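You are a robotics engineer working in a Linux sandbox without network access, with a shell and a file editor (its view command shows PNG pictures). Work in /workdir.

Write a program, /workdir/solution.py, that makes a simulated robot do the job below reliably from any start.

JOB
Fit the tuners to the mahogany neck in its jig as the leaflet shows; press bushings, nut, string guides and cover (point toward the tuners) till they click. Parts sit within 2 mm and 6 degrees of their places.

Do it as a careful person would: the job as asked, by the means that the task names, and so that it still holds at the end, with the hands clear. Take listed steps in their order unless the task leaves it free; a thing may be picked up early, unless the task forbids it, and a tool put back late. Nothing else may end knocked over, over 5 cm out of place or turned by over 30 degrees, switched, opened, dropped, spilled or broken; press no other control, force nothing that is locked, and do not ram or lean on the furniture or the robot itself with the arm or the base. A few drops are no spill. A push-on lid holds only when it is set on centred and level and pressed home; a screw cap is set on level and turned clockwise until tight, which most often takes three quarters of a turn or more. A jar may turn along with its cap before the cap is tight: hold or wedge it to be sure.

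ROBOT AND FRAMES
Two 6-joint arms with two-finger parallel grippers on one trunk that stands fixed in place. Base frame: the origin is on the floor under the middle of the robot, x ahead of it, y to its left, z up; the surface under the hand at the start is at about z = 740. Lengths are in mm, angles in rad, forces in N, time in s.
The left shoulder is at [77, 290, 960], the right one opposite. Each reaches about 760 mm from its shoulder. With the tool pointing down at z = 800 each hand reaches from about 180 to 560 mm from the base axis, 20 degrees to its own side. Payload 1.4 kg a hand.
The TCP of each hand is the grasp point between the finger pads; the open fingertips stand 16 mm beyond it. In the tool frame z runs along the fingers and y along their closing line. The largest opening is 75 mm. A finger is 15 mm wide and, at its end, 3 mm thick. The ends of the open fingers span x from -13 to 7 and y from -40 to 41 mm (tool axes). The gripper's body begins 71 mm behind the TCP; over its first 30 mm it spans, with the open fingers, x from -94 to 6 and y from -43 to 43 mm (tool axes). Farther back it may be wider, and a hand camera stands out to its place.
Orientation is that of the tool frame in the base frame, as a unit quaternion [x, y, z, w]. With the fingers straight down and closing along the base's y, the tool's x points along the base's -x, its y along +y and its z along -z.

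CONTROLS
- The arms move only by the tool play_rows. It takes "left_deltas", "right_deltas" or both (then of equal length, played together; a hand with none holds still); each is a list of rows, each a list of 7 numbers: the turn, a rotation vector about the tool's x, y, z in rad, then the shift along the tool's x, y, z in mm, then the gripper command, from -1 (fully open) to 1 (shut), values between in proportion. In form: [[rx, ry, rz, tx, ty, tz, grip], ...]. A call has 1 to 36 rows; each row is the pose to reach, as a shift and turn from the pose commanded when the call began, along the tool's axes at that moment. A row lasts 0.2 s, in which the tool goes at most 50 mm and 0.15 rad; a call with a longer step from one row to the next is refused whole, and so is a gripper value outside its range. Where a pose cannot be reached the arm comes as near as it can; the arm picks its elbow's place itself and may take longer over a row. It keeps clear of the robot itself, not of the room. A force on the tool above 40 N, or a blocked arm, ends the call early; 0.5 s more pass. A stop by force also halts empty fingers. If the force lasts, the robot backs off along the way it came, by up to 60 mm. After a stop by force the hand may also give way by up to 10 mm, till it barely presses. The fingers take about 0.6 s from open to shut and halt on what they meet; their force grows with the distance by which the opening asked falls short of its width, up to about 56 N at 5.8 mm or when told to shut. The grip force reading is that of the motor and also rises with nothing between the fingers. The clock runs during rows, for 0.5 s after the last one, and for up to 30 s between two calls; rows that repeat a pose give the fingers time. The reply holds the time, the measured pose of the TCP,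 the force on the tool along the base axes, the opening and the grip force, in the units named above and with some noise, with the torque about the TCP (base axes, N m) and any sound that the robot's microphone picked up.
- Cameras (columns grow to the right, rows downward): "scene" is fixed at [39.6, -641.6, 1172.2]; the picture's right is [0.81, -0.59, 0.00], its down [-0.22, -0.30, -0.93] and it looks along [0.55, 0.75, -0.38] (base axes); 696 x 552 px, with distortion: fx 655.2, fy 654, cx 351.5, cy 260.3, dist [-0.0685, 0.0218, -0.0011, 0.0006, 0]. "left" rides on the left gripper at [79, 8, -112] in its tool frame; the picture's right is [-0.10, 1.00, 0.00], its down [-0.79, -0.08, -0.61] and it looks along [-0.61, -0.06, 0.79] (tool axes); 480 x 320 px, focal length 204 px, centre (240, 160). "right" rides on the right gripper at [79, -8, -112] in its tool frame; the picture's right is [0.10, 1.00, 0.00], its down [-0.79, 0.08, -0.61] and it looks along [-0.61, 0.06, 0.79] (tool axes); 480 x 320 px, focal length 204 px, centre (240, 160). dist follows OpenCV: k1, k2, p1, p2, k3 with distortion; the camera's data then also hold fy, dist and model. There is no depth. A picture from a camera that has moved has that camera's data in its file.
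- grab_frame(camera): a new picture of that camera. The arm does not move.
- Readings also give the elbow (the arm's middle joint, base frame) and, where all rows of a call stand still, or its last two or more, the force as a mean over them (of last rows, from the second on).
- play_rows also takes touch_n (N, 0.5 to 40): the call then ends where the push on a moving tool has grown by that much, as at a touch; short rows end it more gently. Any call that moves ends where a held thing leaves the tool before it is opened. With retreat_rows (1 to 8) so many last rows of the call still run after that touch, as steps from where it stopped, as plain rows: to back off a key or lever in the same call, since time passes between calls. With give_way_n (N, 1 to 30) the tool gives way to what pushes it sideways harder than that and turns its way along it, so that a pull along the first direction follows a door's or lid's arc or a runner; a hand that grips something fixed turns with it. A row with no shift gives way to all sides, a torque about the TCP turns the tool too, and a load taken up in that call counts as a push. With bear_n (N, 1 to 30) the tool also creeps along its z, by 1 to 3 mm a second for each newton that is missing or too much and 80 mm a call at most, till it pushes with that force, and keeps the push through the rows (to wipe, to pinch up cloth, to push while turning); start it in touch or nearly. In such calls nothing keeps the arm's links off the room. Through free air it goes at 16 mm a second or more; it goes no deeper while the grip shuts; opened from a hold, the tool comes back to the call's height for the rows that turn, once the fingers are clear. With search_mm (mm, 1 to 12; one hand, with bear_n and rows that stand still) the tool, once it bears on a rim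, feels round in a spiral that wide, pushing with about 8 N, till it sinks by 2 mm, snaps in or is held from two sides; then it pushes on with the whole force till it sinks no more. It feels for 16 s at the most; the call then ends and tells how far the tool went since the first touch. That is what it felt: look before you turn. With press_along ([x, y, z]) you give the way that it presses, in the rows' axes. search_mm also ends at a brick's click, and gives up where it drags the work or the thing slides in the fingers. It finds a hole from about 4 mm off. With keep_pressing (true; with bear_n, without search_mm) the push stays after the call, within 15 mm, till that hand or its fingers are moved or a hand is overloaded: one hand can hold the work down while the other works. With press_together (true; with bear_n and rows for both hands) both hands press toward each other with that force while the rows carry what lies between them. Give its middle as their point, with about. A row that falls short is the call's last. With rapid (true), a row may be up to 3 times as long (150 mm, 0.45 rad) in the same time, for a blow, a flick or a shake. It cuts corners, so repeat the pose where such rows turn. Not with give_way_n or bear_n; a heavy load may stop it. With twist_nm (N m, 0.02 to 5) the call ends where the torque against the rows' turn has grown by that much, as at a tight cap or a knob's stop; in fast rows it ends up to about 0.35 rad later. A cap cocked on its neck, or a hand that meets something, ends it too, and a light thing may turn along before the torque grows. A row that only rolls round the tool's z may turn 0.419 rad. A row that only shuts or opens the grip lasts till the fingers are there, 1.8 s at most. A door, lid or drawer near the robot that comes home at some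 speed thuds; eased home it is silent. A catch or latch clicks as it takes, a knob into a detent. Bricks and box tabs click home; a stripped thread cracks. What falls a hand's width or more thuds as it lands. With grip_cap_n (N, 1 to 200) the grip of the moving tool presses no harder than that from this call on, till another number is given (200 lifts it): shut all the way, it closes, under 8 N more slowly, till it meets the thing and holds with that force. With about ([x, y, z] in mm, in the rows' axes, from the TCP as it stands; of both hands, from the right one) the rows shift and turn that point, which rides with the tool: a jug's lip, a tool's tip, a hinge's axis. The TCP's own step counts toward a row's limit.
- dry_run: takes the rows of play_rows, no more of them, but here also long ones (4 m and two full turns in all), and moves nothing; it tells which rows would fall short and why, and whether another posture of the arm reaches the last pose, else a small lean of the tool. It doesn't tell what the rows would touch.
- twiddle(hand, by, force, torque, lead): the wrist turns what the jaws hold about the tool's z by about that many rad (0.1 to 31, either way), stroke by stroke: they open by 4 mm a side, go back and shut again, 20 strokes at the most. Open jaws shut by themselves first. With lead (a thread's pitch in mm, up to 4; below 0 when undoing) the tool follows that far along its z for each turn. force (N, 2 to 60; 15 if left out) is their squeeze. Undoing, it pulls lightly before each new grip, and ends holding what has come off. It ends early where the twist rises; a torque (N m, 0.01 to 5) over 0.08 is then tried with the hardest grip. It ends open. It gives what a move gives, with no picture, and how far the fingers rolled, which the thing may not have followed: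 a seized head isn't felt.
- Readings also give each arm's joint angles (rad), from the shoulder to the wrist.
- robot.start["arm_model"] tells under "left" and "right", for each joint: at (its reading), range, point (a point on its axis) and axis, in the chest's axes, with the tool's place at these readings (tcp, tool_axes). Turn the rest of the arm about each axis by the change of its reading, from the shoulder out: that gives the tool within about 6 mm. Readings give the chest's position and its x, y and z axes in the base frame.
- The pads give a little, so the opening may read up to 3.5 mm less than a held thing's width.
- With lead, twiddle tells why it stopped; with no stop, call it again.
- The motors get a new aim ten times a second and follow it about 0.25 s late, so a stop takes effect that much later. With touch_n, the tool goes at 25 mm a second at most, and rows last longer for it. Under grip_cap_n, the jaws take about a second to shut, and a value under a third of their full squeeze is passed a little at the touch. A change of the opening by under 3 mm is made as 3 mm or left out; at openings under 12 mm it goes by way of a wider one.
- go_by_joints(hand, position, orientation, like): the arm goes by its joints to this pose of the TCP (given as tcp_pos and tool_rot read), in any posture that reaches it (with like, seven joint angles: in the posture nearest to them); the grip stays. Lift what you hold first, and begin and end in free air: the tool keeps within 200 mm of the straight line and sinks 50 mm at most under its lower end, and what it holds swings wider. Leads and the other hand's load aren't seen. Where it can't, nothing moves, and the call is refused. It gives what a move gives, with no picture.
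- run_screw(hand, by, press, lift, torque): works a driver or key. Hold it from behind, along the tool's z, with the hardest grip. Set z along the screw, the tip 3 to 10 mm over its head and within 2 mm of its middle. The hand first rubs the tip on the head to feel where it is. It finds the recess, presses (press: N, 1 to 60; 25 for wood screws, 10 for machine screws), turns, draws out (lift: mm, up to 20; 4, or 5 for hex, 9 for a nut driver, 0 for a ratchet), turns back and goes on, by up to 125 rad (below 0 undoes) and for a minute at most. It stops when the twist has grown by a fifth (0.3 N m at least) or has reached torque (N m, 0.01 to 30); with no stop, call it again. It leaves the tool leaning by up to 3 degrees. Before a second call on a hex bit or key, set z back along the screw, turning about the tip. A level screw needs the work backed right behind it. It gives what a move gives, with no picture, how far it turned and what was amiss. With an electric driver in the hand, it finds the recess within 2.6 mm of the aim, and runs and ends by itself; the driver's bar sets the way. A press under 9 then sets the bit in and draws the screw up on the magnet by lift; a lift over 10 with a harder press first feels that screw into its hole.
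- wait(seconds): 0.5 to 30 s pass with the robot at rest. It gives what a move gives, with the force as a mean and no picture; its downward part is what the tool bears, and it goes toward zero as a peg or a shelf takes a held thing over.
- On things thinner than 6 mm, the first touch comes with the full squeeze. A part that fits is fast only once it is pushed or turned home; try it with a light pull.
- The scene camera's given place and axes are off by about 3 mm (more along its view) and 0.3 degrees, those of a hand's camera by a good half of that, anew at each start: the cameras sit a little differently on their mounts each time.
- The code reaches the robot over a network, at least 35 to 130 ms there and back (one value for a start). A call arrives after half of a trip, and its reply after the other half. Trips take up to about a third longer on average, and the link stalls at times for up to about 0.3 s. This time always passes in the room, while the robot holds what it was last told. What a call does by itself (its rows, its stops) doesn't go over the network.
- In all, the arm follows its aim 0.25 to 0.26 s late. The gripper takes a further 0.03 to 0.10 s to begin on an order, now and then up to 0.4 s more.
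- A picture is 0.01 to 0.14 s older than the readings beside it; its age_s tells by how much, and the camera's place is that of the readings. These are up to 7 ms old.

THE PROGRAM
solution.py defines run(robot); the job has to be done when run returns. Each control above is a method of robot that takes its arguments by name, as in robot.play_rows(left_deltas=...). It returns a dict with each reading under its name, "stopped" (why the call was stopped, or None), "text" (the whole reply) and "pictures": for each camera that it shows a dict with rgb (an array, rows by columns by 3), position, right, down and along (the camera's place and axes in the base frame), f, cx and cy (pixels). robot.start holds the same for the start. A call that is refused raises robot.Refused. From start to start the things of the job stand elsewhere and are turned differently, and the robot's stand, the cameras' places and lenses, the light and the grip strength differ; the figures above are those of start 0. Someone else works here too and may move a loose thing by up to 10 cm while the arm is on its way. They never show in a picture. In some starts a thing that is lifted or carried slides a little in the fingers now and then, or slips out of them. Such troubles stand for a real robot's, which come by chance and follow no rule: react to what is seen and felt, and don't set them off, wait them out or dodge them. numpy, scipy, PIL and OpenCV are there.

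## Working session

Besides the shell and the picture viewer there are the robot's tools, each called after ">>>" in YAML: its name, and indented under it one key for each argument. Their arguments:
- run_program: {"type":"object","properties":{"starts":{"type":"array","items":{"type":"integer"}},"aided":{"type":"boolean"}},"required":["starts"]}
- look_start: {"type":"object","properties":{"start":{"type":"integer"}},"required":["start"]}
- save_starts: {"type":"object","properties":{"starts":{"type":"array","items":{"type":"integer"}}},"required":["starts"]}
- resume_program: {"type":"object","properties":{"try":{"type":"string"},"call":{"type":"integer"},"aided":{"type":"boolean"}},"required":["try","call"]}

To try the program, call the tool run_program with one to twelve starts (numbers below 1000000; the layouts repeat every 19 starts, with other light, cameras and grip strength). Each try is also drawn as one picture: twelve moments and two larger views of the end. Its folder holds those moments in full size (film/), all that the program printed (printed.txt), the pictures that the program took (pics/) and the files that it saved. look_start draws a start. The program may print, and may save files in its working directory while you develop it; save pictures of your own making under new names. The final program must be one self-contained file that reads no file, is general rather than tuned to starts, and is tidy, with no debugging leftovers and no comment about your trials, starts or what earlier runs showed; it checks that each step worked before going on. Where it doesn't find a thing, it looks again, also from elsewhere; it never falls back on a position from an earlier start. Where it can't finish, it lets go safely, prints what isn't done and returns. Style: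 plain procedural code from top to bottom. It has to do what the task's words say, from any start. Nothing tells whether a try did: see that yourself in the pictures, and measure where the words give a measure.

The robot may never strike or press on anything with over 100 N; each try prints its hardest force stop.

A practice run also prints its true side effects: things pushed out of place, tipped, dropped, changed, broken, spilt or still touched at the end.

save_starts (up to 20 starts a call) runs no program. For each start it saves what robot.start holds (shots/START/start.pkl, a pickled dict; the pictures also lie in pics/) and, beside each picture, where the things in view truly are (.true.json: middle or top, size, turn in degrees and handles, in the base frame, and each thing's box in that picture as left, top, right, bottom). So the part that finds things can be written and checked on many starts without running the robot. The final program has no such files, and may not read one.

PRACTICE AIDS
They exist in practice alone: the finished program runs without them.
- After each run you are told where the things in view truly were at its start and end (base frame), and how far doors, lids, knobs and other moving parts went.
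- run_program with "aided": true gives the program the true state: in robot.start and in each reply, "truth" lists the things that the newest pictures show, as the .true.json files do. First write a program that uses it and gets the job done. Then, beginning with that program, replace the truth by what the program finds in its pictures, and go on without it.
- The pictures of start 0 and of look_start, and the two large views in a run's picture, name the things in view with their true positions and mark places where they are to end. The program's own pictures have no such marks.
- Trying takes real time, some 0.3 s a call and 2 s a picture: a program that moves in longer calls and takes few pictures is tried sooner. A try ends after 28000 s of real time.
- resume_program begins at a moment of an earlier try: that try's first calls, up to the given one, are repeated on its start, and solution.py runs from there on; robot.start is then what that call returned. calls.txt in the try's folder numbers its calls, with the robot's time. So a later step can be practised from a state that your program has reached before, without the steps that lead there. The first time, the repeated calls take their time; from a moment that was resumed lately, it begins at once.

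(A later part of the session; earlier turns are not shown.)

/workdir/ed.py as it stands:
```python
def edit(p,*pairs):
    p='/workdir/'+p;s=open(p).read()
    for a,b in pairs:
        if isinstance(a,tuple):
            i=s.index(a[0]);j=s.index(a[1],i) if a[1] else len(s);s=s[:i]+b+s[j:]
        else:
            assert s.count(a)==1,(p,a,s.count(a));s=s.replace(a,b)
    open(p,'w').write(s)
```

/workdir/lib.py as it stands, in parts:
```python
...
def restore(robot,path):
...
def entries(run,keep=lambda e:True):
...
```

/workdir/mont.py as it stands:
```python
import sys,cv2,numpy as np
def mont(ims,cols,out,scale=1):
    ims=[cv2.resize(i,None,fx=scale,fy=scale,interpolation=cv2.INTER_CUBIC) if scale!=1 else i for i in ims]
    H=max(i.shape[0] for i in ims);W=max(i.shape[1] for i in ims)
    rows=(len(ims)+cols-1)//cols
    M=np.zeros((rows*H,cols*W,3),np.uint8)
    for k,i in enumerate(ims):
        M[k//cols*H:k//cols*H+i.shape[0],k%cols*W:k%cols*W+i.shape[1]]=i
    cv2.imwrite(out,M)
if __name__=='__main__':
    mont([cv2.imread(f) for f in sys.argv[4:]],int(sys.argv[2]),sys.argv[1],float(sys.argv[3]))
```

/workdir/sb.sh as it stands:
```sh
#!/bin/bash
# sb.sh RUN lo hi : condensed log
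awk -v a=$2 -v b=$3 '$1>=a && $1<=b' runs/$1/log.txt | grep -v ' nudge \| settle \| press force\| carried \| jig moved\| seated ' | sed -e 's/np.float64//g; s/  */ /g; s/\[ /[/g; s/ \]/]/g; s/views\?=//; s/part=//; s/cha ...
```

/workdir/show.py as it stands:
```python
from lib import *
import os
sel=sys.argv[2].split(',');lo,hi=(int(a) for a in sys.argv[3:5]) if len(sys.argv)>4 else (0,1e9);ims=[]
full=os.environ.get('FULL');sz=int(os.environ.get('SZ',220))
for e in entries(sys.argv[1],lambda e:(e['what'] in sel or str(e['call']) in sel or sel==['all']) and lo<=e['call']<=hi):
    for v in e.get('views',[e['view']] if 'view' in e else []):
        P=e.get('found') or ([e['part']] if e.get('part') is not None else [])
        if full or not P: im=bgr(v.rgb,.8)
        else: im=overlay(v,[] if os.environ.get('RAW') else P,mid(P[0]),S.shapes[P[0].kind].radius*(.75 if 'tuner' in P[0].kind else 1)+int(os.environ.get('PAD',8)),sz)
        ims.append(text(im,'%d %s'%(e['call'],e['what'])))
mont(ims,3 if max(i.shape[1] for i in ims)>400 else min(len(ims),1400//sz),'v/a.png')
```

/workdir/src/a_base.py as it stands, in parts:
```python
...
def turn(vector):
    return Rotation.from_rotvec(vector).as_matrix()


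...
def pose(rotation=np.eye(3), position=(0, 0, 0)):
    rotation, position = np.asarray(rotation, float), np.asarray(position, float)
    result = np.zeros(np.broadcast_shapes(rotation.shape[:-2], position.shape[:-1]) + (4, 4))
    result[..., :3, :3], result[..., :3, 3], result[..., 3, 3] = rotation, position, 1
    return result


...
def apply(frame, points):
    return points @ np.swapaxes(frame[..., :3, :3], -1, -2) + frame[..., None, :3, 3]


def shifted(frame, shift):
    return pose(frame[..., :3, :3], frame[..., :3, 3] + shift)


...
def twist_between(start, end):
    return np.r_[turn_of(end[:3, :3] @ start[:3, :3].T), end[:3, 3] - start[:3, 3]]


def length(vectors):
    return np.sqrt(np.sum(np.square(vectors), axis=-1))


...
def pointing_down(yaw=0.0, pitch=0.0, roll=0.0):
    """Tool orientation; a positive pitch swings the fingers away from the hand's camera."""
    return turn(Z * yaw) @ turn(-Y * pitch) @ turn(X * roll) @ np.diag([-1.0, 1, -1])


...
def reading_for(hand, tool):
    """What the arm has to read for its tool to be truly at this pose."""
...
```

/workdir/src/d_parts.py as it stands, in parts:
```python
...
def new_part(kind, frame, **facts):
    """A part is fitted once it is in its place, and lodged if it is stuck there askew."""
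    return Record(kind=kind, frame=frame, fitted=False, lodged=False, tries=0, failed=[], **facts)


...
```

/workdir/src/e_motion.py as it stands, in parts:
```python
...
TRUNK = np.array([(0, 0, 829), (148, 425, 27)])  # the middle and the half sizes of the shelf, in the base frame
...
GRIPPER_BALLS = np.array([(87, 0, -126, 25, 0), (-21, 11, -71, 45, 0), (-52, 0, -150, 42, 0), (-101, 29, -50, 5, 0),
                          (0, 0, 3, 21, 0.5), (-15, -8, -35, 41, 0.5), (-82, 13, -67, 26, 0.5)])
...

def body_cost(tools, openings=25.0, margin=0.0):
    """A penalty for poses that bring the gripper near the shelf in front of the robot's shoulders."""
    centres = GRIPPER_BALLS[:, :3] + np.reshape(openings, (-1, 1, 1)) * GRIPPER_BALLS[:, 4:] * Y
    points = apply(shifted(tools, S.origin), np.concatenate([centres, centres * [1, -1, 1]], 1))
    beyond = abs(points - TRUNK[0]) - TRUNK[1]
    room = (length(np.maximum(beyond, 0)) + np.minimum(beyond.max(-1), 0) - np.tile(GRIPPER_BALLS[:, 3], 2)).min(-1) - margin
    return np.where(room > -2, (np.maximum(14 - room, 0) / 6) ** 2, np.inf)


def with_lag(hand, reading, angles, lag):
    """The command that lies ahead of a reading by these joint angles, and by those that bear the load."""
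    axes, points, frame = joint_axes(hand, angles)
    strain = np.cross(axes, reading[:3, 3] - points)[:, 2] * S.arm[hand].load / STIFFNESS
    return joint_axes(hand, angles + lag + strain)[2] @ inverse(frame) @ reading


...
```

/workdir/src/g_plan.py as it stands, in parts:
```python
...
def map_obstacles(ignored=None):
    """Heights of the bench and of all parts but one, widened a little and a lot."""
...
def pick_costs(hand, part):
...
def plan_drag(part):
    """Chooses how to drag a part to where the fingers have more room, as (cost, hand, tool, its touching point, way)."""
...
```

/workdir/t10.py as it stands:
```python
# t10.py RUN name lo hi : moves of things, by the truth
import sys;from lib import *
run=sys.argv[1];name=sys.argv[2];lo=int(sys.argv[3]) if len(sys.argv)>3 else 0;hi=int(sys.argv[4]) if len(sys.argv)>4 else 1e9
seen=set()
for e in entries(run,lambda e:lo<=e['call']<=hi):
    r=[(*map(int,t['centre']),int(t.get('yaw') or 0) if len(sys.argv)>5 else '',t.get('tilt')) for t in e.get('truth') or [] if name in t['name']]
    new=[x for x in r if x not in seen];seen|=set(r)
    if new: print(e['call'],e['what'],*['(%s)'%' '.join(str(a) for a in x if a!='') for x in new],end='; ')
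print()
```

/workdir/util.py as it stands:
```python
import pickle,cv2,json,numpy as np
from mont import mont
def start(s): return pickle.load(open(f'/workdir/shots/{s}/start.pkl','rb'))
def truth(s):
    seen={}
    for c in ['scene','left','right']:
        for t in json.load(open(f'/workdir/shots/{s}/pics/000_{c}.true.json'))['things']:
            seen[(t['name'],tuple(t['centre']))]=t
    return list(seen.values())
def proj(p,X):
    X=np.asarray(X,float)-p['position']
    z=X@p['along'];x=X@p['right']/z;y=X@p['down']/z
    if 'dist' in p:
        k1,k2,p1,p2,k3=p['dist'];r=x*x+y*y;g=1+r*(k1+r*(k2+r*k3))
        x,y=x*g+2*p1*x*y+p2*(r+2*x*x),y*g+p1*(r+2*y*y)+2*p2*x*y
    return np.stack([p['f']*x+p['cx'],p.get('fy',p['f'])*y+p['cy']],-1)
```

```bash
cd /workdir && cat t32.py; cat t8h.py; cat lib.py | head -70
```

```text
from t8h import *
class R: start=None
restore(R(),'runs/059_start2/ck_1649.pkl');del S.robot.n
print(S.origin)
for p in S.parts: print(p.kind,p.fitted,middle_of(p),tilt(p))
e=[e for e in entries('059_start2',lambda e:e['what']=='inspect' and e['call']==1656)][0]
p=e['found'][0];S.parts=[q for q in S.parts if q.kind!='cover']+[p];map_obstacles(p)
print(p.frame)
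g=S.grips['cover'];T=p.frame@g.tools;o=g.widths+OPENING
tc=tilt_cost(T);ok=tc<np.inf;print('tilt ok',ok.sum())
cl=clash_cost(T,o);print('clash ok',(ok&(cl<np.inf)).sum())
bc=body_cost(T,o);rc=reach_cost('left',T)
m=ok&(cl<np.inf)
print('body ok',(m&(bc<np.inf)).sum(),'reach ok',(m&(rc<np.inf)).sum())
for k in np.nonzero(m)[0][::3]: print(g.widths[k],T[k,:3,2],T[k,:3,0],'%.1f %.1f %.1f %.1f'%(tc[k],cl[k],bc[k],rc[k]))
print(plan_drag(p)[0])
model=S.shapes['cover'];part=p
skin, hub = apply(part.frame, model.skin[:, :3]), apply(part.frame, np.array([model.weight], float))[0]
top=skin[np.argmax(skin[:, 2] - 0.3 * length(skin[:, :2] - hub[:2]))];print(top,hub)
tools, tips = pressing_poses(top)
for name,c in (('reach',reach_cost('left',tools)),('body',body_cost(tools,0)),('clash',clash_cost(tools,np.zeros(len(tools)),stroke=0)),('all',pose_cost('left',tools,0,0))):
    print(name,(c<np.inf).sum(),c.min())
c=pose_cost('left',tools,0,0)
for k in np.argsort(c)[:5]: print(k//8*10,k%8*5+5,c[k],twist_between(shifted(tools[k],S.origin),reading_for('left',tools[k])))
for way in (turn(np.outer(np.arange(0, 360, 30) * DEG, Z))[:, None, :, 0] * np.array([12, 22, 36])[:, None]).reshape(-1, 3):
    print(way,resting_lift(model, shifted(part.frame, np.outer([0.3, 0.6, 1], way))).max().round(1),end='; ')
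print(S.body['strip'],SLABS['strip'])
print(S.state[ARM_STATE['left']][22:28],S.state[ARM_STATE['right']][22:28])
from lib import *
class R: start=None
def load(run):
    ck=sorted(glob.glob(f'runs/{run}/ck_*.pkl'),key=lambda p:int(p.split('_')[-1][:-4]))[0];restore(R(),ck);del S.robot.n
# development: loads the source parts into this namespace
import glob,pickle,sys,time
for f in sorted(glob.glob('/workdir/src/*.py')): exec(compile(open(f).read(),f,'exec'))
from mont import mont
from util import start,truth
np.set_printoptions(precision=2,suppress=True,linewidth=180)
def bgr(v,gamma=1): return np.ascontiguousarray((np.clip(v[:,:,::-1]/255.,0,1)**gamma*255).astype(np.uint8))
def replay(path,each=None):
    D=pickle.load(open(path,'rb'));cur={}
    begin(Record(start=D['start'],grab_frame=lambda camera:{'pictures':{camera:cur['p']}}));expect_bench();V=[];first=True
    for h in HANDS[::-1]:
        cur['p']=D['start']['pictures'][h];v=snap(h);n=nest_in(v)
        try: fit_fingers(h,[(v,S.arm[h].width)])
        except Setback as e: print(e)
        if n is None: print('no nest',h);continue
        if first: S.origin=S.origin+n;v=snap(h);first=False
        anchor(v);V.append(v);v.tag='start';v.k=-1
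    if each: each()
    for k,e in enumerate(D['log']):
        if e['cam']=='scene': continue
        take_readings(e['read']);cur['p']=e['pic'];v=look(e['cam']);v.tag=e['tag'];v.k=k;v.truth=e['truth'];V.append(v)
    return V
def draw(v,pts,col=(0,0,255),im=None,sc=1):
    if im is None: im=cv2.resize(bgr(v.rgb),None,fx=sc,fy=sc,interpolation=cv2.INTER_CUBIC)
    uv,z=project(v.camera,pts)
    for u,w in (uv[z>20]+.5)*sc-.5:
        if abs(u)+abs(w)<1e4: cv2.circle(im,(int(round(u)),int(round(w))),0 if sc<3 else 1,col,-1)
    return im
def markpts():
    F=np.array([S.body[n] for n in BODY_STATE])[S.marks[:,16].astype(int)]
    return np.einsum('nij,nj->ni',F[:,:3,:3],S.marks[:,:3])+F[:,:3,3]
def ortho(V,x0,x1,y0,y1,z,sc,F=np.eye(4),pw=6):
    # picture right = +y, down = +x (so that it is seen from above, unmirrored)
    gy,gx=np.meshgrid(np.arange(y0,y1,1/sc),np.arange(x0,x1,1/sc));P=apply(F,np.stack([gx,gy,gx*0+z],-1).reshape(-1,3)).reshape(gx.shape+(3,));A=0;W=1e-30
    for v in V:
        if v.matches<60: continue
        uv,d=project(v.camera,P);ok=(d>20)&(uv[...,0]>0)&(uv[...,0]<479)&(uv[...,1]>0)&(uv[...,1]<319)
        uv=uv.astype('f4');ok&=cv2.remap(v.mask,uv,None,0)==0
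        w=ok*((v.camera[2,3]-P[...,2])/np.maximum(d,20)**3*1e4)**pw
        A=A+cv2.remap(v.rgb,uv,None,cv2.INTER_CUBIC)*w[...,None];W=W+w
    return A/W[...,None]
def grid(im,x0,y0,sc,step=10):
    for k in range(int(np.ceil(y0/step)),int((y0+im.shape[1]/sc)/step)+1):
        u=int(round((k*step-y0)*sc));cv2.line(im,(u,0),(u,8),(0,255,255));cv2.putText(im,str(k*step),(u-10,20),0,.4,(0,255,255))
        for j in range(int(np.ceil(x0/step)),int((x0+im.shape[0]/sc)/step)+1):
            w=int(round((j*step-x0)*sc));cv2.drawMarker(im,(u,w),(0,255,255),0,3)
            cv2.putText(im,str(j*step),(2,w+4),0,.4,(0,255,255))
    return im
def slim(v): return Record(**{**vars(v),'rgb':v.rgb.astype(np.uint8),'tone':None,'mat':S.arm[v.hand].mat if not hasattr(v,'mat') else v.mat})
def fat(v):
    rgb=v.rgb.astype('f4');l=np.log(rgb+2)
    return Record(**{**vars(v),'rgb':rgb,'tone':np.dstack([l[...,0]-l[...,1],l[...,2]-l[...,1],l[...,1]])-v.mat})
def extra(r): return [l for l in r['text'].split('\n') if not l.startswith(('left_','right_','chest','time_s','left joints','right joints','head pan','truth'))]
def overlay(v,parts,c,half,out=200):
    uv,d=project(v.camera,np.array(c,float));r=half*204/d;k=out/(2*r);A=np.array([[k,0,out/2-.5-k*uv[0]],[0,k,out/2-.5-k*uv[1]]])
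    im=cv2.warpAffine(bgr(v.rgb,.8),A,(out,out),flags=cv2.INTER_CUBIC)
    for p in parts:
        P=visible_edges(S.shapes[p.kind],p.frame[None],v,110)[0][0]
        for u,w in project(v.camera,P)[0]*k+A[:,2]:
            if 0<=u<out-1 and 0<=w<out-1: im[int(w+.5),int(u+.5)]=(255,0,255)
    return im
def mid(p):
    C=np.vstack([b.corners for b in S.shapes[p.kind].solids]);return apply(p.frame,((C.min(0)+C.max(0))/2)[None])[0]
def dg(T): return np.r_[turn_of(T),T[:3,3]]
def tilt(p): return np.degrees(np.arccos(np.clip(p.frame[2,2],-1,1)))
def text(im,t): cv2.putText(im,t,(2,12),0,.42,(0,255,255));return im
LOG=[]
def note(what,**k):
    if not hasattr(S.robot,'n'): return
    def sl(v):
```

```bash
cd /workdir && ./sb.sh 060_start2 1701 2600 190 | grep -v "measure" | cut -c1-190 | head -60; python t10.py 060_start2 cover 1701 4000 y
```

```text
1701 checkpoint name=the nut
1708 >> play_rows right hand out of reach, approached as far as the arm can: row 13 (row 13: the arm would meet the robot's body; short by 1.0 mm and 0.087 rad)
1709 >> play_rows right hand out of reach, approached as far as the arm can: row 1 (row 1: the arm would meet the robot's body; short by 1.0 mm and 0.122 rad)
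1710 >> play_rows right hand out of reach, approached as far as the arm can: row 2 (row 2: the arm would meet the robot's body; short by 1.0 mm and 0.087 rad)
1712 inspect m186/31,m137/56 <cover [-164.9 358.5 744.1] t31 c0.80 e0.38> found=<cover [-162.7 360. 742.6] t39 c0.82 e0.63>
1712 plan move=None
1716 >> dry_run left hand would fall short: row 10 (row 10: the arm would meet the robot's body; short by 10.0 mm and 0.0 rad; no clear posture reaches the last pose from here; it does with 
1718 >> dry_run right hand would fall short: row 11 (row 11: the arm would meet the robot's body; short by 6.0 mm and 0.0 rad; no clear posture reaches the last pose from here; it does with 
1720 >> dry_run left hand would fall short: row 5, 6, 7, 8, 9, 10 (row 5: the arm would meet the robot's body; short by 6.0 mm and 0.017 rad; no clear posture reaches the last pose from here
1722 >> dry_run left hand would fall short: row 10 (row 10: the arm would meet the robot's body; short by 11.0 mm and 0.0 rad; no clear posture reaches the last pose from here; it does with 
1724 >> dry_run right hand would fall short: row 8, 9, 10 (row 8: the arm would meet the robot's body; short by 4.0 mm and 0.0 rad; no clear posture reaches the last pose from here; it does 
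1724 setback no arm gets at the cover
1757 inspect m208/43,m134/51 <cover [-162.7 360. 742.6] t39 c0.82 e0.63> found=<cover [-162.8 359.3 742.7] t39 c0.84 e0.59>
1757 plan move=None
1759 drag cost=23.07 hand=right way=[-11. -19.1 0.] <cover [-162.8 359.3 742.7] t39 c0.84 e0.59>
1774 >> play_rows right hand out of reach, approached as far as the arm can: row 3 (row 3: the arm would meet the robot's body; short by 4.0 mm and 0.0 rad)
1782 >> dry_run right hand would fall short: row 3, 4 (row 3: the arm would meet the robot's body; short by 14.0 mm and 0.646 rad; another posture of the arm reaches the last pose)
1787 inspect m181/22,m237/47 <cover [-170.5 345.9 742.7] t39 c0.84 e0.59> found=<cover [-175.4 353.9 749.7] t51 c0.47 e0.34>
1787 plan move=None
1789 drag cost=63.25 hand=right way=[-0. -36. 0.] <cover [-175.4 353.9 749.7] t51 c0.47 e0.34>
1792 >> play_rows right hand out of reach, approached as far as the arm can: row 1 (row 1: the arm would meet the robot's body; short by 7.0 mm and 0.035 rad)
1793 >> play_rows right hand out of reach, approached as far as the arm can: row 1 (row 1: the arm would meet the robot's body; short by 19.0 mm and 0.087 rad)
1793 setback the right hand didn't get to its place
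1825 inspect m257/97,m71/0 <cover [-175.4 353.9 749.7] t51 c0.47 e0.34> found=<cover [-175.5 354.3 740.4] t0 c0.42 e0.33>
1827 >> dry_run right hand would fall short: row 1, 2, 3, 4, 5, 6, 7, 8, 9, 10 (row 1: the arm would meet the robot's body; short by 14.0 mm and 0.419 rad; another posture of the arm reaches
1831 >> dry_run left hand would fall short: row 5, 6, 7, 8, 9 (row 5: the arm would meet the robot's body; short by 13.0 mm and 0.035 rad; another posture of the arm reaches the last pose)
1833 >> dry_run right hand would fall short: row 5, 6, 7, 8, 9, 10 (row 5: the arm would meet the robot's body; short by 10.0 mm and 0.017 rad; another posture of the arm reaches the last po
1835 >> dry_run left hand would fall short: row 5, 6, 7, 8, 9 (row 5: the arm would meet the robot's body; short by 13.0 mm and 0.052 rad; another posture of the arm reaches the last pose)
1837 >> dry_run right hand would fall short: row 5, 6, 7, 8, 9 (row 5: the arm would meet the robot's body; short by 7.0 mm and 0.0 rad; no clear posture reaches the last pose from here; it 
1839 >> dry_run left hand would fall short: row 5, 6, 7, 8, 9 (row 5: the arm would meet the robot's body; short by 7.0 mm and 0.017 rad; no clear posture reaches the last pose from here; it
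1841 >> dry_run right hand would fall short: row 5, 6, 7, 8, 9, 10 (row 5: the arm would meet the robot's body; short by 9.0 mm and 0.017 rad; another posture of the arm reaches the last pos
1843 >> dry_run left hand would fall short: row 5, 6, 7, 8, 9 (row 5: the arm would meet the robot's body; short by 15.0 mm and 0.052 rad; another posture of the arm reaches the last pose)
1843 plan move=None
1845 >> dry_run right hand would fall short: row 7, 8, 9, 10 (row 7: the arm would meet the robot's body; short by 16.0 mm and 0.017 rad; no clear posture reaches the last pose from here; it
1847 >> dry_run left hand would fall short: row 6, 7, 8, 9, 10 (row 6: the arm would meet the robot's body; short by 18.0 mm and 0.0 rad; no clear posture reaches the last pose from here; it
1849 >> dry_run right hand would fall short: row 9, 10, 11 (row 9: the arm would meet the robot's body; short by 6.0 mm and 0.035 rad; another posture of the arm reaches the last pose)
1851 >> dry_run left hand would fall short: row 6, 7, 8, 9, 10 (row 6: the arm would meet the robot's body; short by 19.0 mm and 0.0 rad; no clear posture reaches the last pose from here; it
1853 >> dry_run right hand would fall short: row 7, 8, 9, 10 (row 7: the arm would meet the robot's body; short by 15.0 mm and 0.017 rad; no clear posture reaches the last pose from here; it
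1853 setback no arm gets at the cover
1885 inspect m205/37,m76/0 <cover [-175.5 354.3 740.4] t0 c0.42 e0.33> found=<guide [-186.4 378. 741.5] t73 c0.93 e0.12>
1895 inspect m123/19,m127/41 <far tuner [-190.3 -243.9 770.8] t142 c0.81 e0.19> found=
1991 recount m141/33,m283/93,m125/11,m75/3,m31/0,m28/0,m14/0,m312/48,m187/53,m279/132,m40/0,m0/0,m0/0,m150/109,m191/113,m347/129,m242/83,m204/103,m289/179 found=<cover [-176.2 356.4 740.] t0
2002 inspect m100/27,m78/0 <cover [-176.2 356.4 740.] t0 c0.96 e0.52> found=
2023 recount m217/89,m315/142,m360/246,m310/119 found=<cover [-173.7 356.5 740.] t0 c0.78 e0.32>,<guide [-102.4 354.3 741.5] t73 c0.86 e0.25>,<guide [-97.5 222.9 741.5] t73 c0.68 e0.17>
2034 inspect m240/86,m83/0 <cover [-173.7 356.5 740.] t0 c0.78 e0.32> found=
2055 recount m215/88,m315/143,m358/242,m314/115 found=<cover [-173. 356.7 740.] t0 c0.74 e0.38>,<guide [-103.6 353.7 743.1] t78 c0.75 e0.30>,<guide [-99.2 223.5 741.5] t73 c0.71 e0.15>
2066 inspect m243/92,m77/0 <cover [-173. 356.7 740.] t0 c0.74 e0.38> found=
2088 recount m218/90,m313/139,m361/246,m299/113 found=<cover [-176.8 350.1 748.1] t42 c0.94 e0.50>,<guide [-103.8 354. 743.3] t78 c0.83 e0.30>,<guide [-96.6 223.6 741.5] t73 c0.69 e0.19>,<gu
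2099 inspect m222/46,m81/0 <cover [-176.8 350.1 748.1] t42 c0.94 e0.50> found=<cover [-175.8 353.7 740.4] t0 c0.24 e0.37>
2103 >> dry_run left hand would fall short: row 5, 6, 7, 8, 9 (row 5: the arm would meet the robot's body; short by 13.0 mm and 0.052 rad; another posture of the arm reaches the last pose)
2105 >> dry_run right hand would fall short: row 5, 6, 7, 8, 9, 10 (row 5: the arm would meet the robot's body; short by 10.0 mm and 0.017 rad; another posture of the arm reaches the last po
2107 >> dry_run right hand would fall short: row 5, 6, 7, 8, 9 (row 5: the arm would meet the robot's body; short by 7.0 mm and 0.0 rad; no clear posture reaches the last pose from here; it 
2109 >> dry_run left hand would fall short: row 5, 6, 7, 8, 9 (row 5: the arm would meet the robot's body; short by 7.0 mm and 0.017 rad; no clear posture reaches the last pose from here; it
2111 >> dry_run left hand would fall short: row 5, 6, 7, 8, 9 (row 5: the arm would meet the robot's body; short by 16.0 mm and 0.052 rad; another posture of the arm reaches the last pose)
2113 >> dry_run right hand would fall short: row 5, 6, 7, 8, 9, 10 (row 5: the arm would meet the robot's body; short by 9.0 mm and 0.017 rad; another posture of the arm reaches the last pos
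2115 >> dry_run right hand would fall short: row 5, 6, 7, 8, 9 (row 5: the arm would meet the robot's body; short by 9.0 mm and 0.0 rad; no clear posture reaches the last pose from here; it 
2117 >> dry_run left hand would fall short: row 5, 6, 7, 8, 9 (row 5: the arm would meet the robot's body; short by 7.0 mm and 0.017 rad; no clear posture reaches the last pose from here; it
2117 plan move=None
2119 >> dry_run left hand would fall short: row 6, 7, 8, 9, 10 (row 6: the arm would meet the robot's body; short by 20.0 mm and 0.0 rad; no clear posture reaches the last pose from here; it
2121 >> dry_run right hand would fall short: row 7, 8, 9, 10 (row 7: the arm would meet the robot's body; short by 15.0 mm and 0.017 rad; no clear posture reaches the last pose from here; it
1701 checkpoint (176 192 746 -119 40); 1787 inspect (166 185 745 -109 0); 
```

```bash
cd /workdir && SZ=400 PAD=25 python show.py 060_start2 inspect 1710 1790; grep -n "def reading_for" -B2 -A14 src/a_base.py; grep -n "def error_modes" -A28 src/a_base.py; grep -n "def joint_angles" -A26 src/a_base.py; grep -n "def pointing_down" -A6 src/a_base.py
```

```text
166-
167-
168:def reading_for(hand, tool):
169-    """What the arm has to read for its tool to be truly at this pose."""
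170-    arm, reading = S.arm[hand], shifted(tool, S.origin)
171-    for _ in range(3):
172-        angles = joint_angles(hand, reading)
173-        angles = np.where(np.isnan(angles), arm.angles, angles)
174-        slack = np.clip(arm.slack + (angles - arm.angles) / 0.003, -1, 1)
175-        reading = reading @ inverse(true_camera(hand, reading, angles, slack) @ arm.tool_in_camera) @ tool
176-    return reading
177-
178-
179-def loosen(hand, amount):
180-    """Forgets this share of the remainder in the arm's error."""
181-    part = slice(ARM_STATE[hand].stop - 6, ARM_STATE[hand].stop)
182-    keep = np.sqrt(max(1 - amount, 0))
142:def error_modes(hand, reading, angles, slack):
143-    """How each of the arm's errors turns and shifts the tool, as twists about the read TCP."""
144-    axes, points, _ = joint_axes(hand, angles)
145-    rotation, centre = reading[:3, :3], reading[:3, 3]
146-    joints = np.c_[axes, np.cross(axes, centre - points)].T
147-    wrist = centre + rotation @ WRIST
148-    places = np.array([(points[1] + points[2]) / 2, (points[2] + points[3]) / 2, (points[3] + wrist) / 2,
149-                       wrist + 20 * rotation[:, 2], centre + rotation @ [-35, 0, -90]])
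150-    weights = -9.81e-3 * np.outer([1.2, 1.0, 0.45, 0.4, 0.7], Z)
151-    torques = [np.cross(places[k - 1:] - points[k], weights[k - 1:]).sum(0) @ axes[k] for k in range(1, 5)]
152-    foot = np.eye(6)
153-    foot[3:, :3] = np.cross(np.eye(3), centre - points[0]).T
154-    return np.c_[joints, joints[:, 1:5] * torques, joints * slack, np.kron(np.eye(2), rotation), foot, np.eye(6)]
155-
156-
157-def true_camera(hand, reading, angles, slack):
158-    """Where the hand's camera is in the bench frame when the arm reads like this."""
159-    twist = error_modes(hand, reading, angles, slack) @ S.state[ARM_STATE[hand]]
160-    return shifted(twisted(reading @ S.arm[hand].mount, twist, reading[:3, 3]), -S.origin)
161-
162-
163-def tool_pose(hand):
164-    arm = S.arm[hand]
165-    return true_camera(hand, arm.reading, arm.angles, arm.slack) @ arm.tool_in_camera
166-
167-
168-def reading_for(hand, tool):
169-    """What the arm has to read for its tool to be truly at this pose."""
170-    arm, reading = S.arm[hand], shifted(tool, S.origin)
95:def joint_angles(hand, tool):
96-    """Inverse kinematics for tool poses in the base frame; NaN where out of reach."""
97-    side, rotation = SIDE[hand], tool[..., :3, :3]
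98-    wrist = tool[..., :3, 3] + rotation @ WRIST - [60, 300 * side, 960]
99-    azimuth = np.arctan2(wrist[..., 1], wrist[..., 0])
100-    out = np.stack([np.cos(azimuth), np.sin(azimuth), 0 * azimuth], -1)
101-    across = np.stack([-out[..., 1], out[..., 0], 0 * azimuth], -1)
102-    fingers = rotation[..., 2]
103-    dip = np.arctan2(np.sum(fingers * out, -1), fingers[..., 2]) % (2 * np.pi)
104-    swing = np.pi / 2 + side * np.arcsin(np.clip(np.sum(fingers * across, -1), -1, 1))
105-    axis = -np.cos(dip)[..., None] * out + np.sin(dip)[..., None] * Z
106-    roll = np.arctan2(np.sum(axis * rotation[..., 1], -1), -np.sum(axis * rotation[..., 0], -1))
107-    radius = np.hypot(wrist[..., 0], wrist[..., 1]) - 20 - WRIST_LINK * np.sin(dip)
108-    height = wrist[..., 2] - WRIST_LINK * np.cos(dip)
109-    cosine = (radius**2 + height**2 - UPPER_ARM**2 - FOREARM**2) / (2 * UPPER_ARM * FOREARM)
110-    bend = np.arccos(np.where(abs(cosine) < 1, cosine, np.nan))
111-    lift = np.arctan2(radius, height) - np.arctan2(FOREARM * np.sin(bend), UPPER_ARM + FOREARM * np.cos(bend))
112-    elbow = bend + ELBOW_BEND
113-    return np.stack([-side * azimuth, lift, elbow, dip - lift - elbow, swing, -side * roll], -1)
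114-
115-
116-def joint_axes(hand, angles):
117-    """The axis of each joint, a point on each axis, and the tool's pose, in the base frame."""
118-    model, frame = S.arm[hand].model, np.eye(4)
119-    axes, points = unit(np.array(model["axis"])[JOINTS]), np.array(model["point"])[JOINTS] + 960 * Z
120-    for k, rotation in enumerate(turn(axes * (angles - np.array(model["at"])[JOINTS])[:, None])):
121-        step = pose(rotation, points[k] - rotation @ points[k])
81:def pointing_down(yaw=0.0, pitch=0.0, roll=0.0):
82-    """Tool orientation; a positive pitch swings the fingers away from the hand's camera."""
83-    return turn(Z * yaw) @ turn(-Y * pitch) @ turn(X * roll) @ np.diag([-1.0, 1, -1])
84-
85-
86-# ---------------------------------------------------------------- arm model
87-
```

View /workdir/v/a.png

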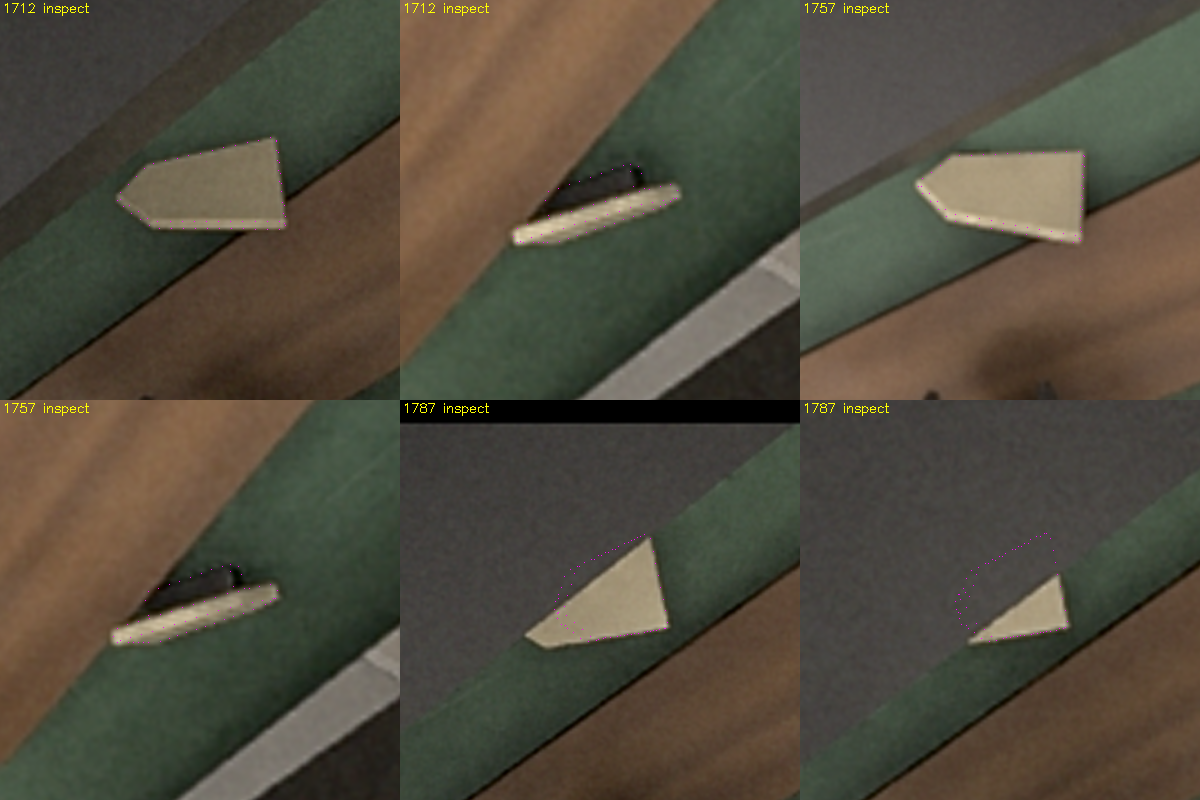

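```bash
cd /workdir && cat > t35.py <<'E'
from t8h import *
class R: start=None
restore(R(),'runs/060_start2/ck_1701.pkl');del S.robot.n
print(S.origin, SHELF)
def room_of(readings,openings):
    centres = GRIPPER_BALLS[:, :3] + np.reshape(openings, (-1, 1, 1)) * GRIPPER_BALLS[:, 4:] * Y
    points = apply(readings, np.concatenate([centres, centres * [1, -1, 1]], 1))
    beyond = abs(points - TRUNK[0]) - TRUNK[1]
    r=(length(np.maximum(beyond, 0)) + np.minimum(beyond.max(-1), 0) - np.tile(GRIPPER_BALLS[:, 3], 2))
    return r.min(-1),r.argmin(-1)
e=[e for e in entries('060_start2',lambda e:e['what']=='inspect' and e['call']==1712)][0]
p=e['found'][0];S.parts=[q for q in S.parts if q.kind!='cover']+[p];map_obstacles(p)
if __name__=='__main__':
  for k in range(5):
    cost,hand,tool,tip,way=plan_drag(p)
    T=np.array([tool,shifted(tool,way)])
    t=time.time();Rd=np.array([reading_for(hand,t) for t in T]);dt=time.time()-t
    print(hand,'%.1f'%cost,way,tool[:3,2],tool[:3,0],'true',room_of(shifted(T,S.origin),0),'read',room_of(Rd,0),twist_between(shifted(tool,S.origin),Rd[0]),'%.4f'%dt)
    S.arm[hand].refused.append(T[-1])
E
python t35.py; grep -n "SHELF" src/*.py; grep "^17[12][0-9] >>" runs/060_start2/log.txt | cut -c1-330
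```

```text
[ 351.89 -169.67    0.  ] [160. 456. 842.]
left 3.5 [-10.39   6.     0.  ] [ 0.  0. -1.] [-1.  0.  0.] true (array([16.13,  7.13]), array([0, 5])) read (array([10.44,  0.1 ]), array([12, 12])) [ 0.04  0.01  0.02 -7.3   4.6  -2.35] 0.0046
right 11.0 [-11.   -19.05   0.  ] [ 0.  0. -1.] [-0.94  0.34  0.  ] true (array([13.85,  2.85]), array([5, 5])) read (array([ 9.93, -0.96]), array([5, 5])) [ -0.05   0.06  -0.03  -5.61 -11.6    1.78] 0.0037
left 11.7 [ -6.   -10.39   0.  ] [ 0.  0. -1.] [-0.87  0.5   0.  ] true (array([11.14,  5.14]), array([8, 8])) read (array([ 4.44, -1.4 ]), array([5, 5])) [ 0.04  0.01  0.02 -7.56  4.86 -1.64] 0.0043
left 13.9 [-6.   10.39  0.  ] [ 0.  0. -1.] [-0.87 -0.5   0.  ] true (array([11.14,  5.14]), array([1, 1])) read (array([ 4.6, -1.5]), array([12, 12])) [ 0.04  0.01  0.02 -7.03  4.85 -3.22] 0.0036
right 17.2 [-6.   10.39  0.  ] [-0.41  0.49 -0.77] [ 0.49 -0.59 -0.64] true (array([4.85, 0.4 ]), array([6, 6])) read (array([ 2.  , -3.85]), array([12, 12])) [-0.04  0.07 -0.01 -7.44 -9.36 -0.92] 0.0033
src/b_views.py:14:SHELF = np.array([160.0, 456, 842])  # the front left corner of a shelf on the trunk, in the base frame
src/b_views.py:81:    fill(mask, silhouette(camera, SHELF * [(1, 1, 1), (1, -1, 1), (-1, -1, 1), (-1, 1, 1)] - S.origin), 1)
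src/h_handle.py:20:    over_shelf = spot + S.origin + sights * (SHELF[2] - spot[2]) / sights[:, 2:]
src/h_handle.py:21:    blocked = 4 * np.any(ground_at(line) > line[..., 2] - 3, 1) + 12 * np.all(abs(over_shelf[:, :2]) < SHELF[:2] + radius / 2, 1)
```

```bash
cd /workdir && grep -n "body_cost(" src/*.py | cut -c1-170 && python - <<'E'
from ed import edit
import re
edit('src/e_motion.py',(("def body_cost(tools","def with_lag("),'''def body_cost(hand, tools, openings=25.0, margin=0.0):
    """A penalty for poses that, by the arm's readings, bring the gripper near the shelf in front of the robot's shoulders."""
    centres = GRIPPER_BALLS[:, :3] + np.reshape(openings, (-1, 1, 1)) * GRIPPER_BALLS[:, 4:] * Y
    points = apply(shifted(tools, S.origin), np.concatenate([centres, centres * [1, -1, 1]], 1))
    near = points[..., 0].min(-1) < TRUNK[1, 0] + 80
    if near.any():
        probe = pose(pointing_down(), tools[near][:, :3, 3].mean(0))
        points = points + (reading_for(hand, probe) - shifted(probe, S.origin))[:3] @ [0, 0, -70, 1]
    beyond = abs(points - TRUNK[0]) - TRUNK[1]
    room = (length(np.maximum(beyond, 0)) + np.minimum(beyond.max(-1), 0) - np.tile(GRIPPER_BALLS[:, 3], 2)).min(-1) - margin
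    return np.where(room > 0, (np.maximum(17 - room, 0) / 6) ** 2, np.inf)


'''))
import glob
for f in glob.glob('src/*.py'):
    s=open(f).read();t=re.sub(r'(?<!def )body_cost\((?!hand)','body_cost(hand, ',s)
    if t!=s: open(f,'w').write(t)
E
grep -n "body_cost(" src/*.py | cut -c1-170
cat > t36.py <<'E'
from t35 import *
def report(p,tag):
    for hand in HANDS:
        c=pick_costs(hand,p);k=c.argmin();T=p.frame@S.grips['cover'].tools[k]
        print(tag,hand,(c<np.inf).sum(),'%.1f'%c[k],S.grips['cover'].widths[k],T[:3,2],T[:3,0],room_of(reading_for(hand,T)[None],S.grips['cover'].widths[k]+7)[0] if c[k]<np.inf else '')
report(p,'as is')
yaw=np.arctan2(p.frame[1,1],p.frame[0,1])-np.pi/2
for d in [(0,0),(-4,0),(-8,0),(0,-36),(0,110)]:
  for dy in (0,.2,-.2):
    q=new_part('cover',pose(turn(Z*(yaw+dy)),(p.frame[0,3]+d[0]-2,p.frame[1,3]+d[1],740)));report(q,'flat %s %.1f'%(d,dy))
t=time.time();print(plan_drag(p),time.time()-t)
E
python t36.py
```

```text
src/e_motion.py:29:def body_cost(tools, openings=25.0, margin=0.0):
src/e_motion.py:245:    crowding = np.minimum(body_cost(ways, S.arm[hand].width), 30).mean(1)
src/e_motion.py:326:    costs = costs + reach_cost(hand, options) + body_cost(options, S.arm[hand].width, 10) + nearness
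src/g_plan.py:111:    costs[chosen] += reach_cost(hand, down) + 0.3 * np.minimum(reach_cost(hand, shifted(down, 30 * Z)), 10) + body_cost(down, openings[chosen])
src/g_plan.py:197:        costs = costs + np.min([reach_cost(hand, tools) + body_cost(tools) + 1.2 * k for k, tools in enumerate(options)], 0)
src/h_handle.py:25:        costs[hand] = (0.4 * reach_cost(hand, tools[hand]) + body_cost(tools[hand], S.arm[hand].width, 10) + choices[:, 2] / 50 + blocked
src/j_neck.py:16:        costs += weight * (reach_cost("left", frame @ grips) + body_cost(frame @ grips, 70))
src/e_motion.py:29:def body_cost(hand, tools, openings=25.0, margin=0.0):
src/e_motion.py:249:    crowding = np.minimum(body_cost(hand, ways, S.arm[hand].width), 30).mean(1)
src/e_motion.py:330:    costs = costs + reach_cost(hand, options) + body_cost(hand, options, S.arm[hand].width, 10) + nearness
src/g_plan.py:111:    costs[chosen] += reach_cost(hand, down) + 0.3 * np.minimum(reach_cost(hand, shifted(down, 30 * Z)), 10) + body_cost(hand, down, openings[chosen])
src/g_plan.py:197:        costs = costs + np.min([reach_cost(hand, tools) + body_cost(hand, tools) + 1.2 * k for k, tools in enumerate(options)], 0)
src/h_handle.py:25:        costs[hand] = (0.4 * reach_cost(hand, tools[hand]) + body_cost(hand, tools[hand], S.arm[hand].width, 10) + choices[:, 2] / 50 + blocked
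src/j_neck.py:16:        costs += weight * (reach_cost("left", frame @ grips) + body_cost(hand, frame @ grips, 70))
[ 351.89 -169.67    0.  ] [160. 456. 842.]
as is left 0 inf 36.1 [-0.55  0.3   0.78] [ 0.68 -0.38  0.63] 
as is right 0 inf 36.1 [-0.55  0.3   0.78] [ 0.68 -0.38  0.63] 
flat (0, 0) 0.0 left 0 inf 36.1 [-0.  0.  1.] [ 0.87 -0.48  0.  ] 
flat (0, 0) 0.0 right 0 inf 36.1 [-0.  0.  1.] [ 0.87 -0.48  0.  ] 
flat (0, 0) 0.2 left 0 inf 36.1 [-0.  0.  1.] [ 0.95 -0.3   0.  ] 
flat (0, 0) 0.2 right 1 15.1 36.1 [ 0.  0. -1.] [-0.95  0.3   0.  ] [0.22]
flat (0, 0) -0.2 left 0 inf 36.1 [-0.  0.  1.] [ 0.76 -0.65  0.  ] 
flat (0, 0) -0.2 right 0 inf 36.1 [-0.  0.  1.] [ 0.76 -0.65  0.  ] 
flat (-4, 0) 0.0 left 0 inf 36.1 [-0.  0.  1.] [ 0.87 -0.48  0.  ] 
flat (-4, 0) 0.0 right 0 inf 36.1 [-0.  0.  1.] [ 0.87 -0.48  0.  ] 
flat (-4, 0) 0.2 left 9 4.4 36.1 [-0.39  0.12 -0.91] [-0.87  0.27  0.41] [12.16]
flat (-4, 0) 0.2 right 14 7.3 36.1 [-0.29  0.09 -0.95] [-0.91  0.29  0.31] [10.38]
flat (-4, 0) -0.2 left 2 10.7 18.0 [-0.26 -0.31 -0.91] [-0.59 -0.7   0.41] [1.68]
flat (-4, 0) -0.2 right 0 inf 36.1 [-0.  0.  1.] [ 0.76 -0.65  0.  ] 
flat (-8, 0) 0.0 left 3 7.7 36.1 [-0.36  0.2  -0.91] [-0.8   0.44  0.41] [3.71]
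flat (-8, 0) 0.0 right 6 7.2 36.1 [-0.36  0.2  -0.91] [-0.8   0.44  0.41] [7.02]
flat (-8, 0) 0.2 left 22 2.1 36.1 [-0.39  0.12 -0.91] [-0.87  0.27  0.41] [9.73]
flat (-8, 0) 0.2 right 29 4.6 36.1 [-0.29  0.09 -0.95] [-0.91  0.29  0.31] [7.68]
flat (-8, 0) -0.2 left 6 8.0 18.0 [-0.38 -0.45 -0.81] [-0.52 -0.62  0.59] [4.88]
flat (-8, 0) -0.2 right 0 inf 36.1 [-0.  0.  1.] [ 0.76 -0.65  0.  ] 
flat (0, -36) 0.0 left 0 inf 36.1 [-0.  0.  1.] [ 0.87 -0.48  0.  ] 
flat (0, -36) 0.0 right 0 inf 36.1 [-0.  0.  1.] [ 0.87 -0.48  0.  ] 
flat (0, -36) 0.2 left 0 inf 36.1 [-0.  0.  1.] [ 0.95 -0.3   0.  ] 
flat (0, -36) 0.2 right 1 13.1 36.1 [ 0.  0. -1.] [-0.95  0.3   0.  ] [0.35]
flat (0, -36) -0.2 left 0 inf 36.1 [-0.  0.  1.] [ 0.76 -0.65  0.  ] 
flat (0, -36) -0.2 right 0 inf 36.1 [-0.  0.  1.] [ 0.76 -0.65  0.  ] 
flat (0, 110) 0.0 left 124 0.4 36.1 [-0.36  0.2  -0.91] [-0.8   0.44  0.41] [14.93]
flat (0, 110) 0.0 right 0 inf 36.1 [-0.  0.  1.] [ 0.87 -0.48  0.  ] 
flat (0, 110) 0.2 left 60 0.3 36.1 [-0.29  0.09 -0.95] [-0.91  0.29  0.31] [15.17]
flat (0, 110) 0.2 right 0 inf 36.1 [-0.  0.  1.] [ 0.95 -0.3   0.  ] 
flat (0, 110) -0.2 left 137 0.5 20.8 [-0.26 -0.31 -0.91] [-0.59 -0.7   0.41] [13.78]
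flat (0, 110) -0.2 right 0 inf 36.1 [-0.  0.  1.] [ 0.76 -0.65  0.  ] 
(np.float64(10.98240095220455), 'left', array([[  -1.  ,    0.  ,    0.  , -160.37],
       [   0.  ,    1.  ,    0.  ,  360.88],
       [   0.  ,    0.  ,   -1.  ,  771.13],
       [   0.  ,    0.  ,    0.  ,    1.  ]]), array([ 0.5,  0. , 16.3]), array([-6.  , 10.39,  0.  ])) 0.5199851989746094
```

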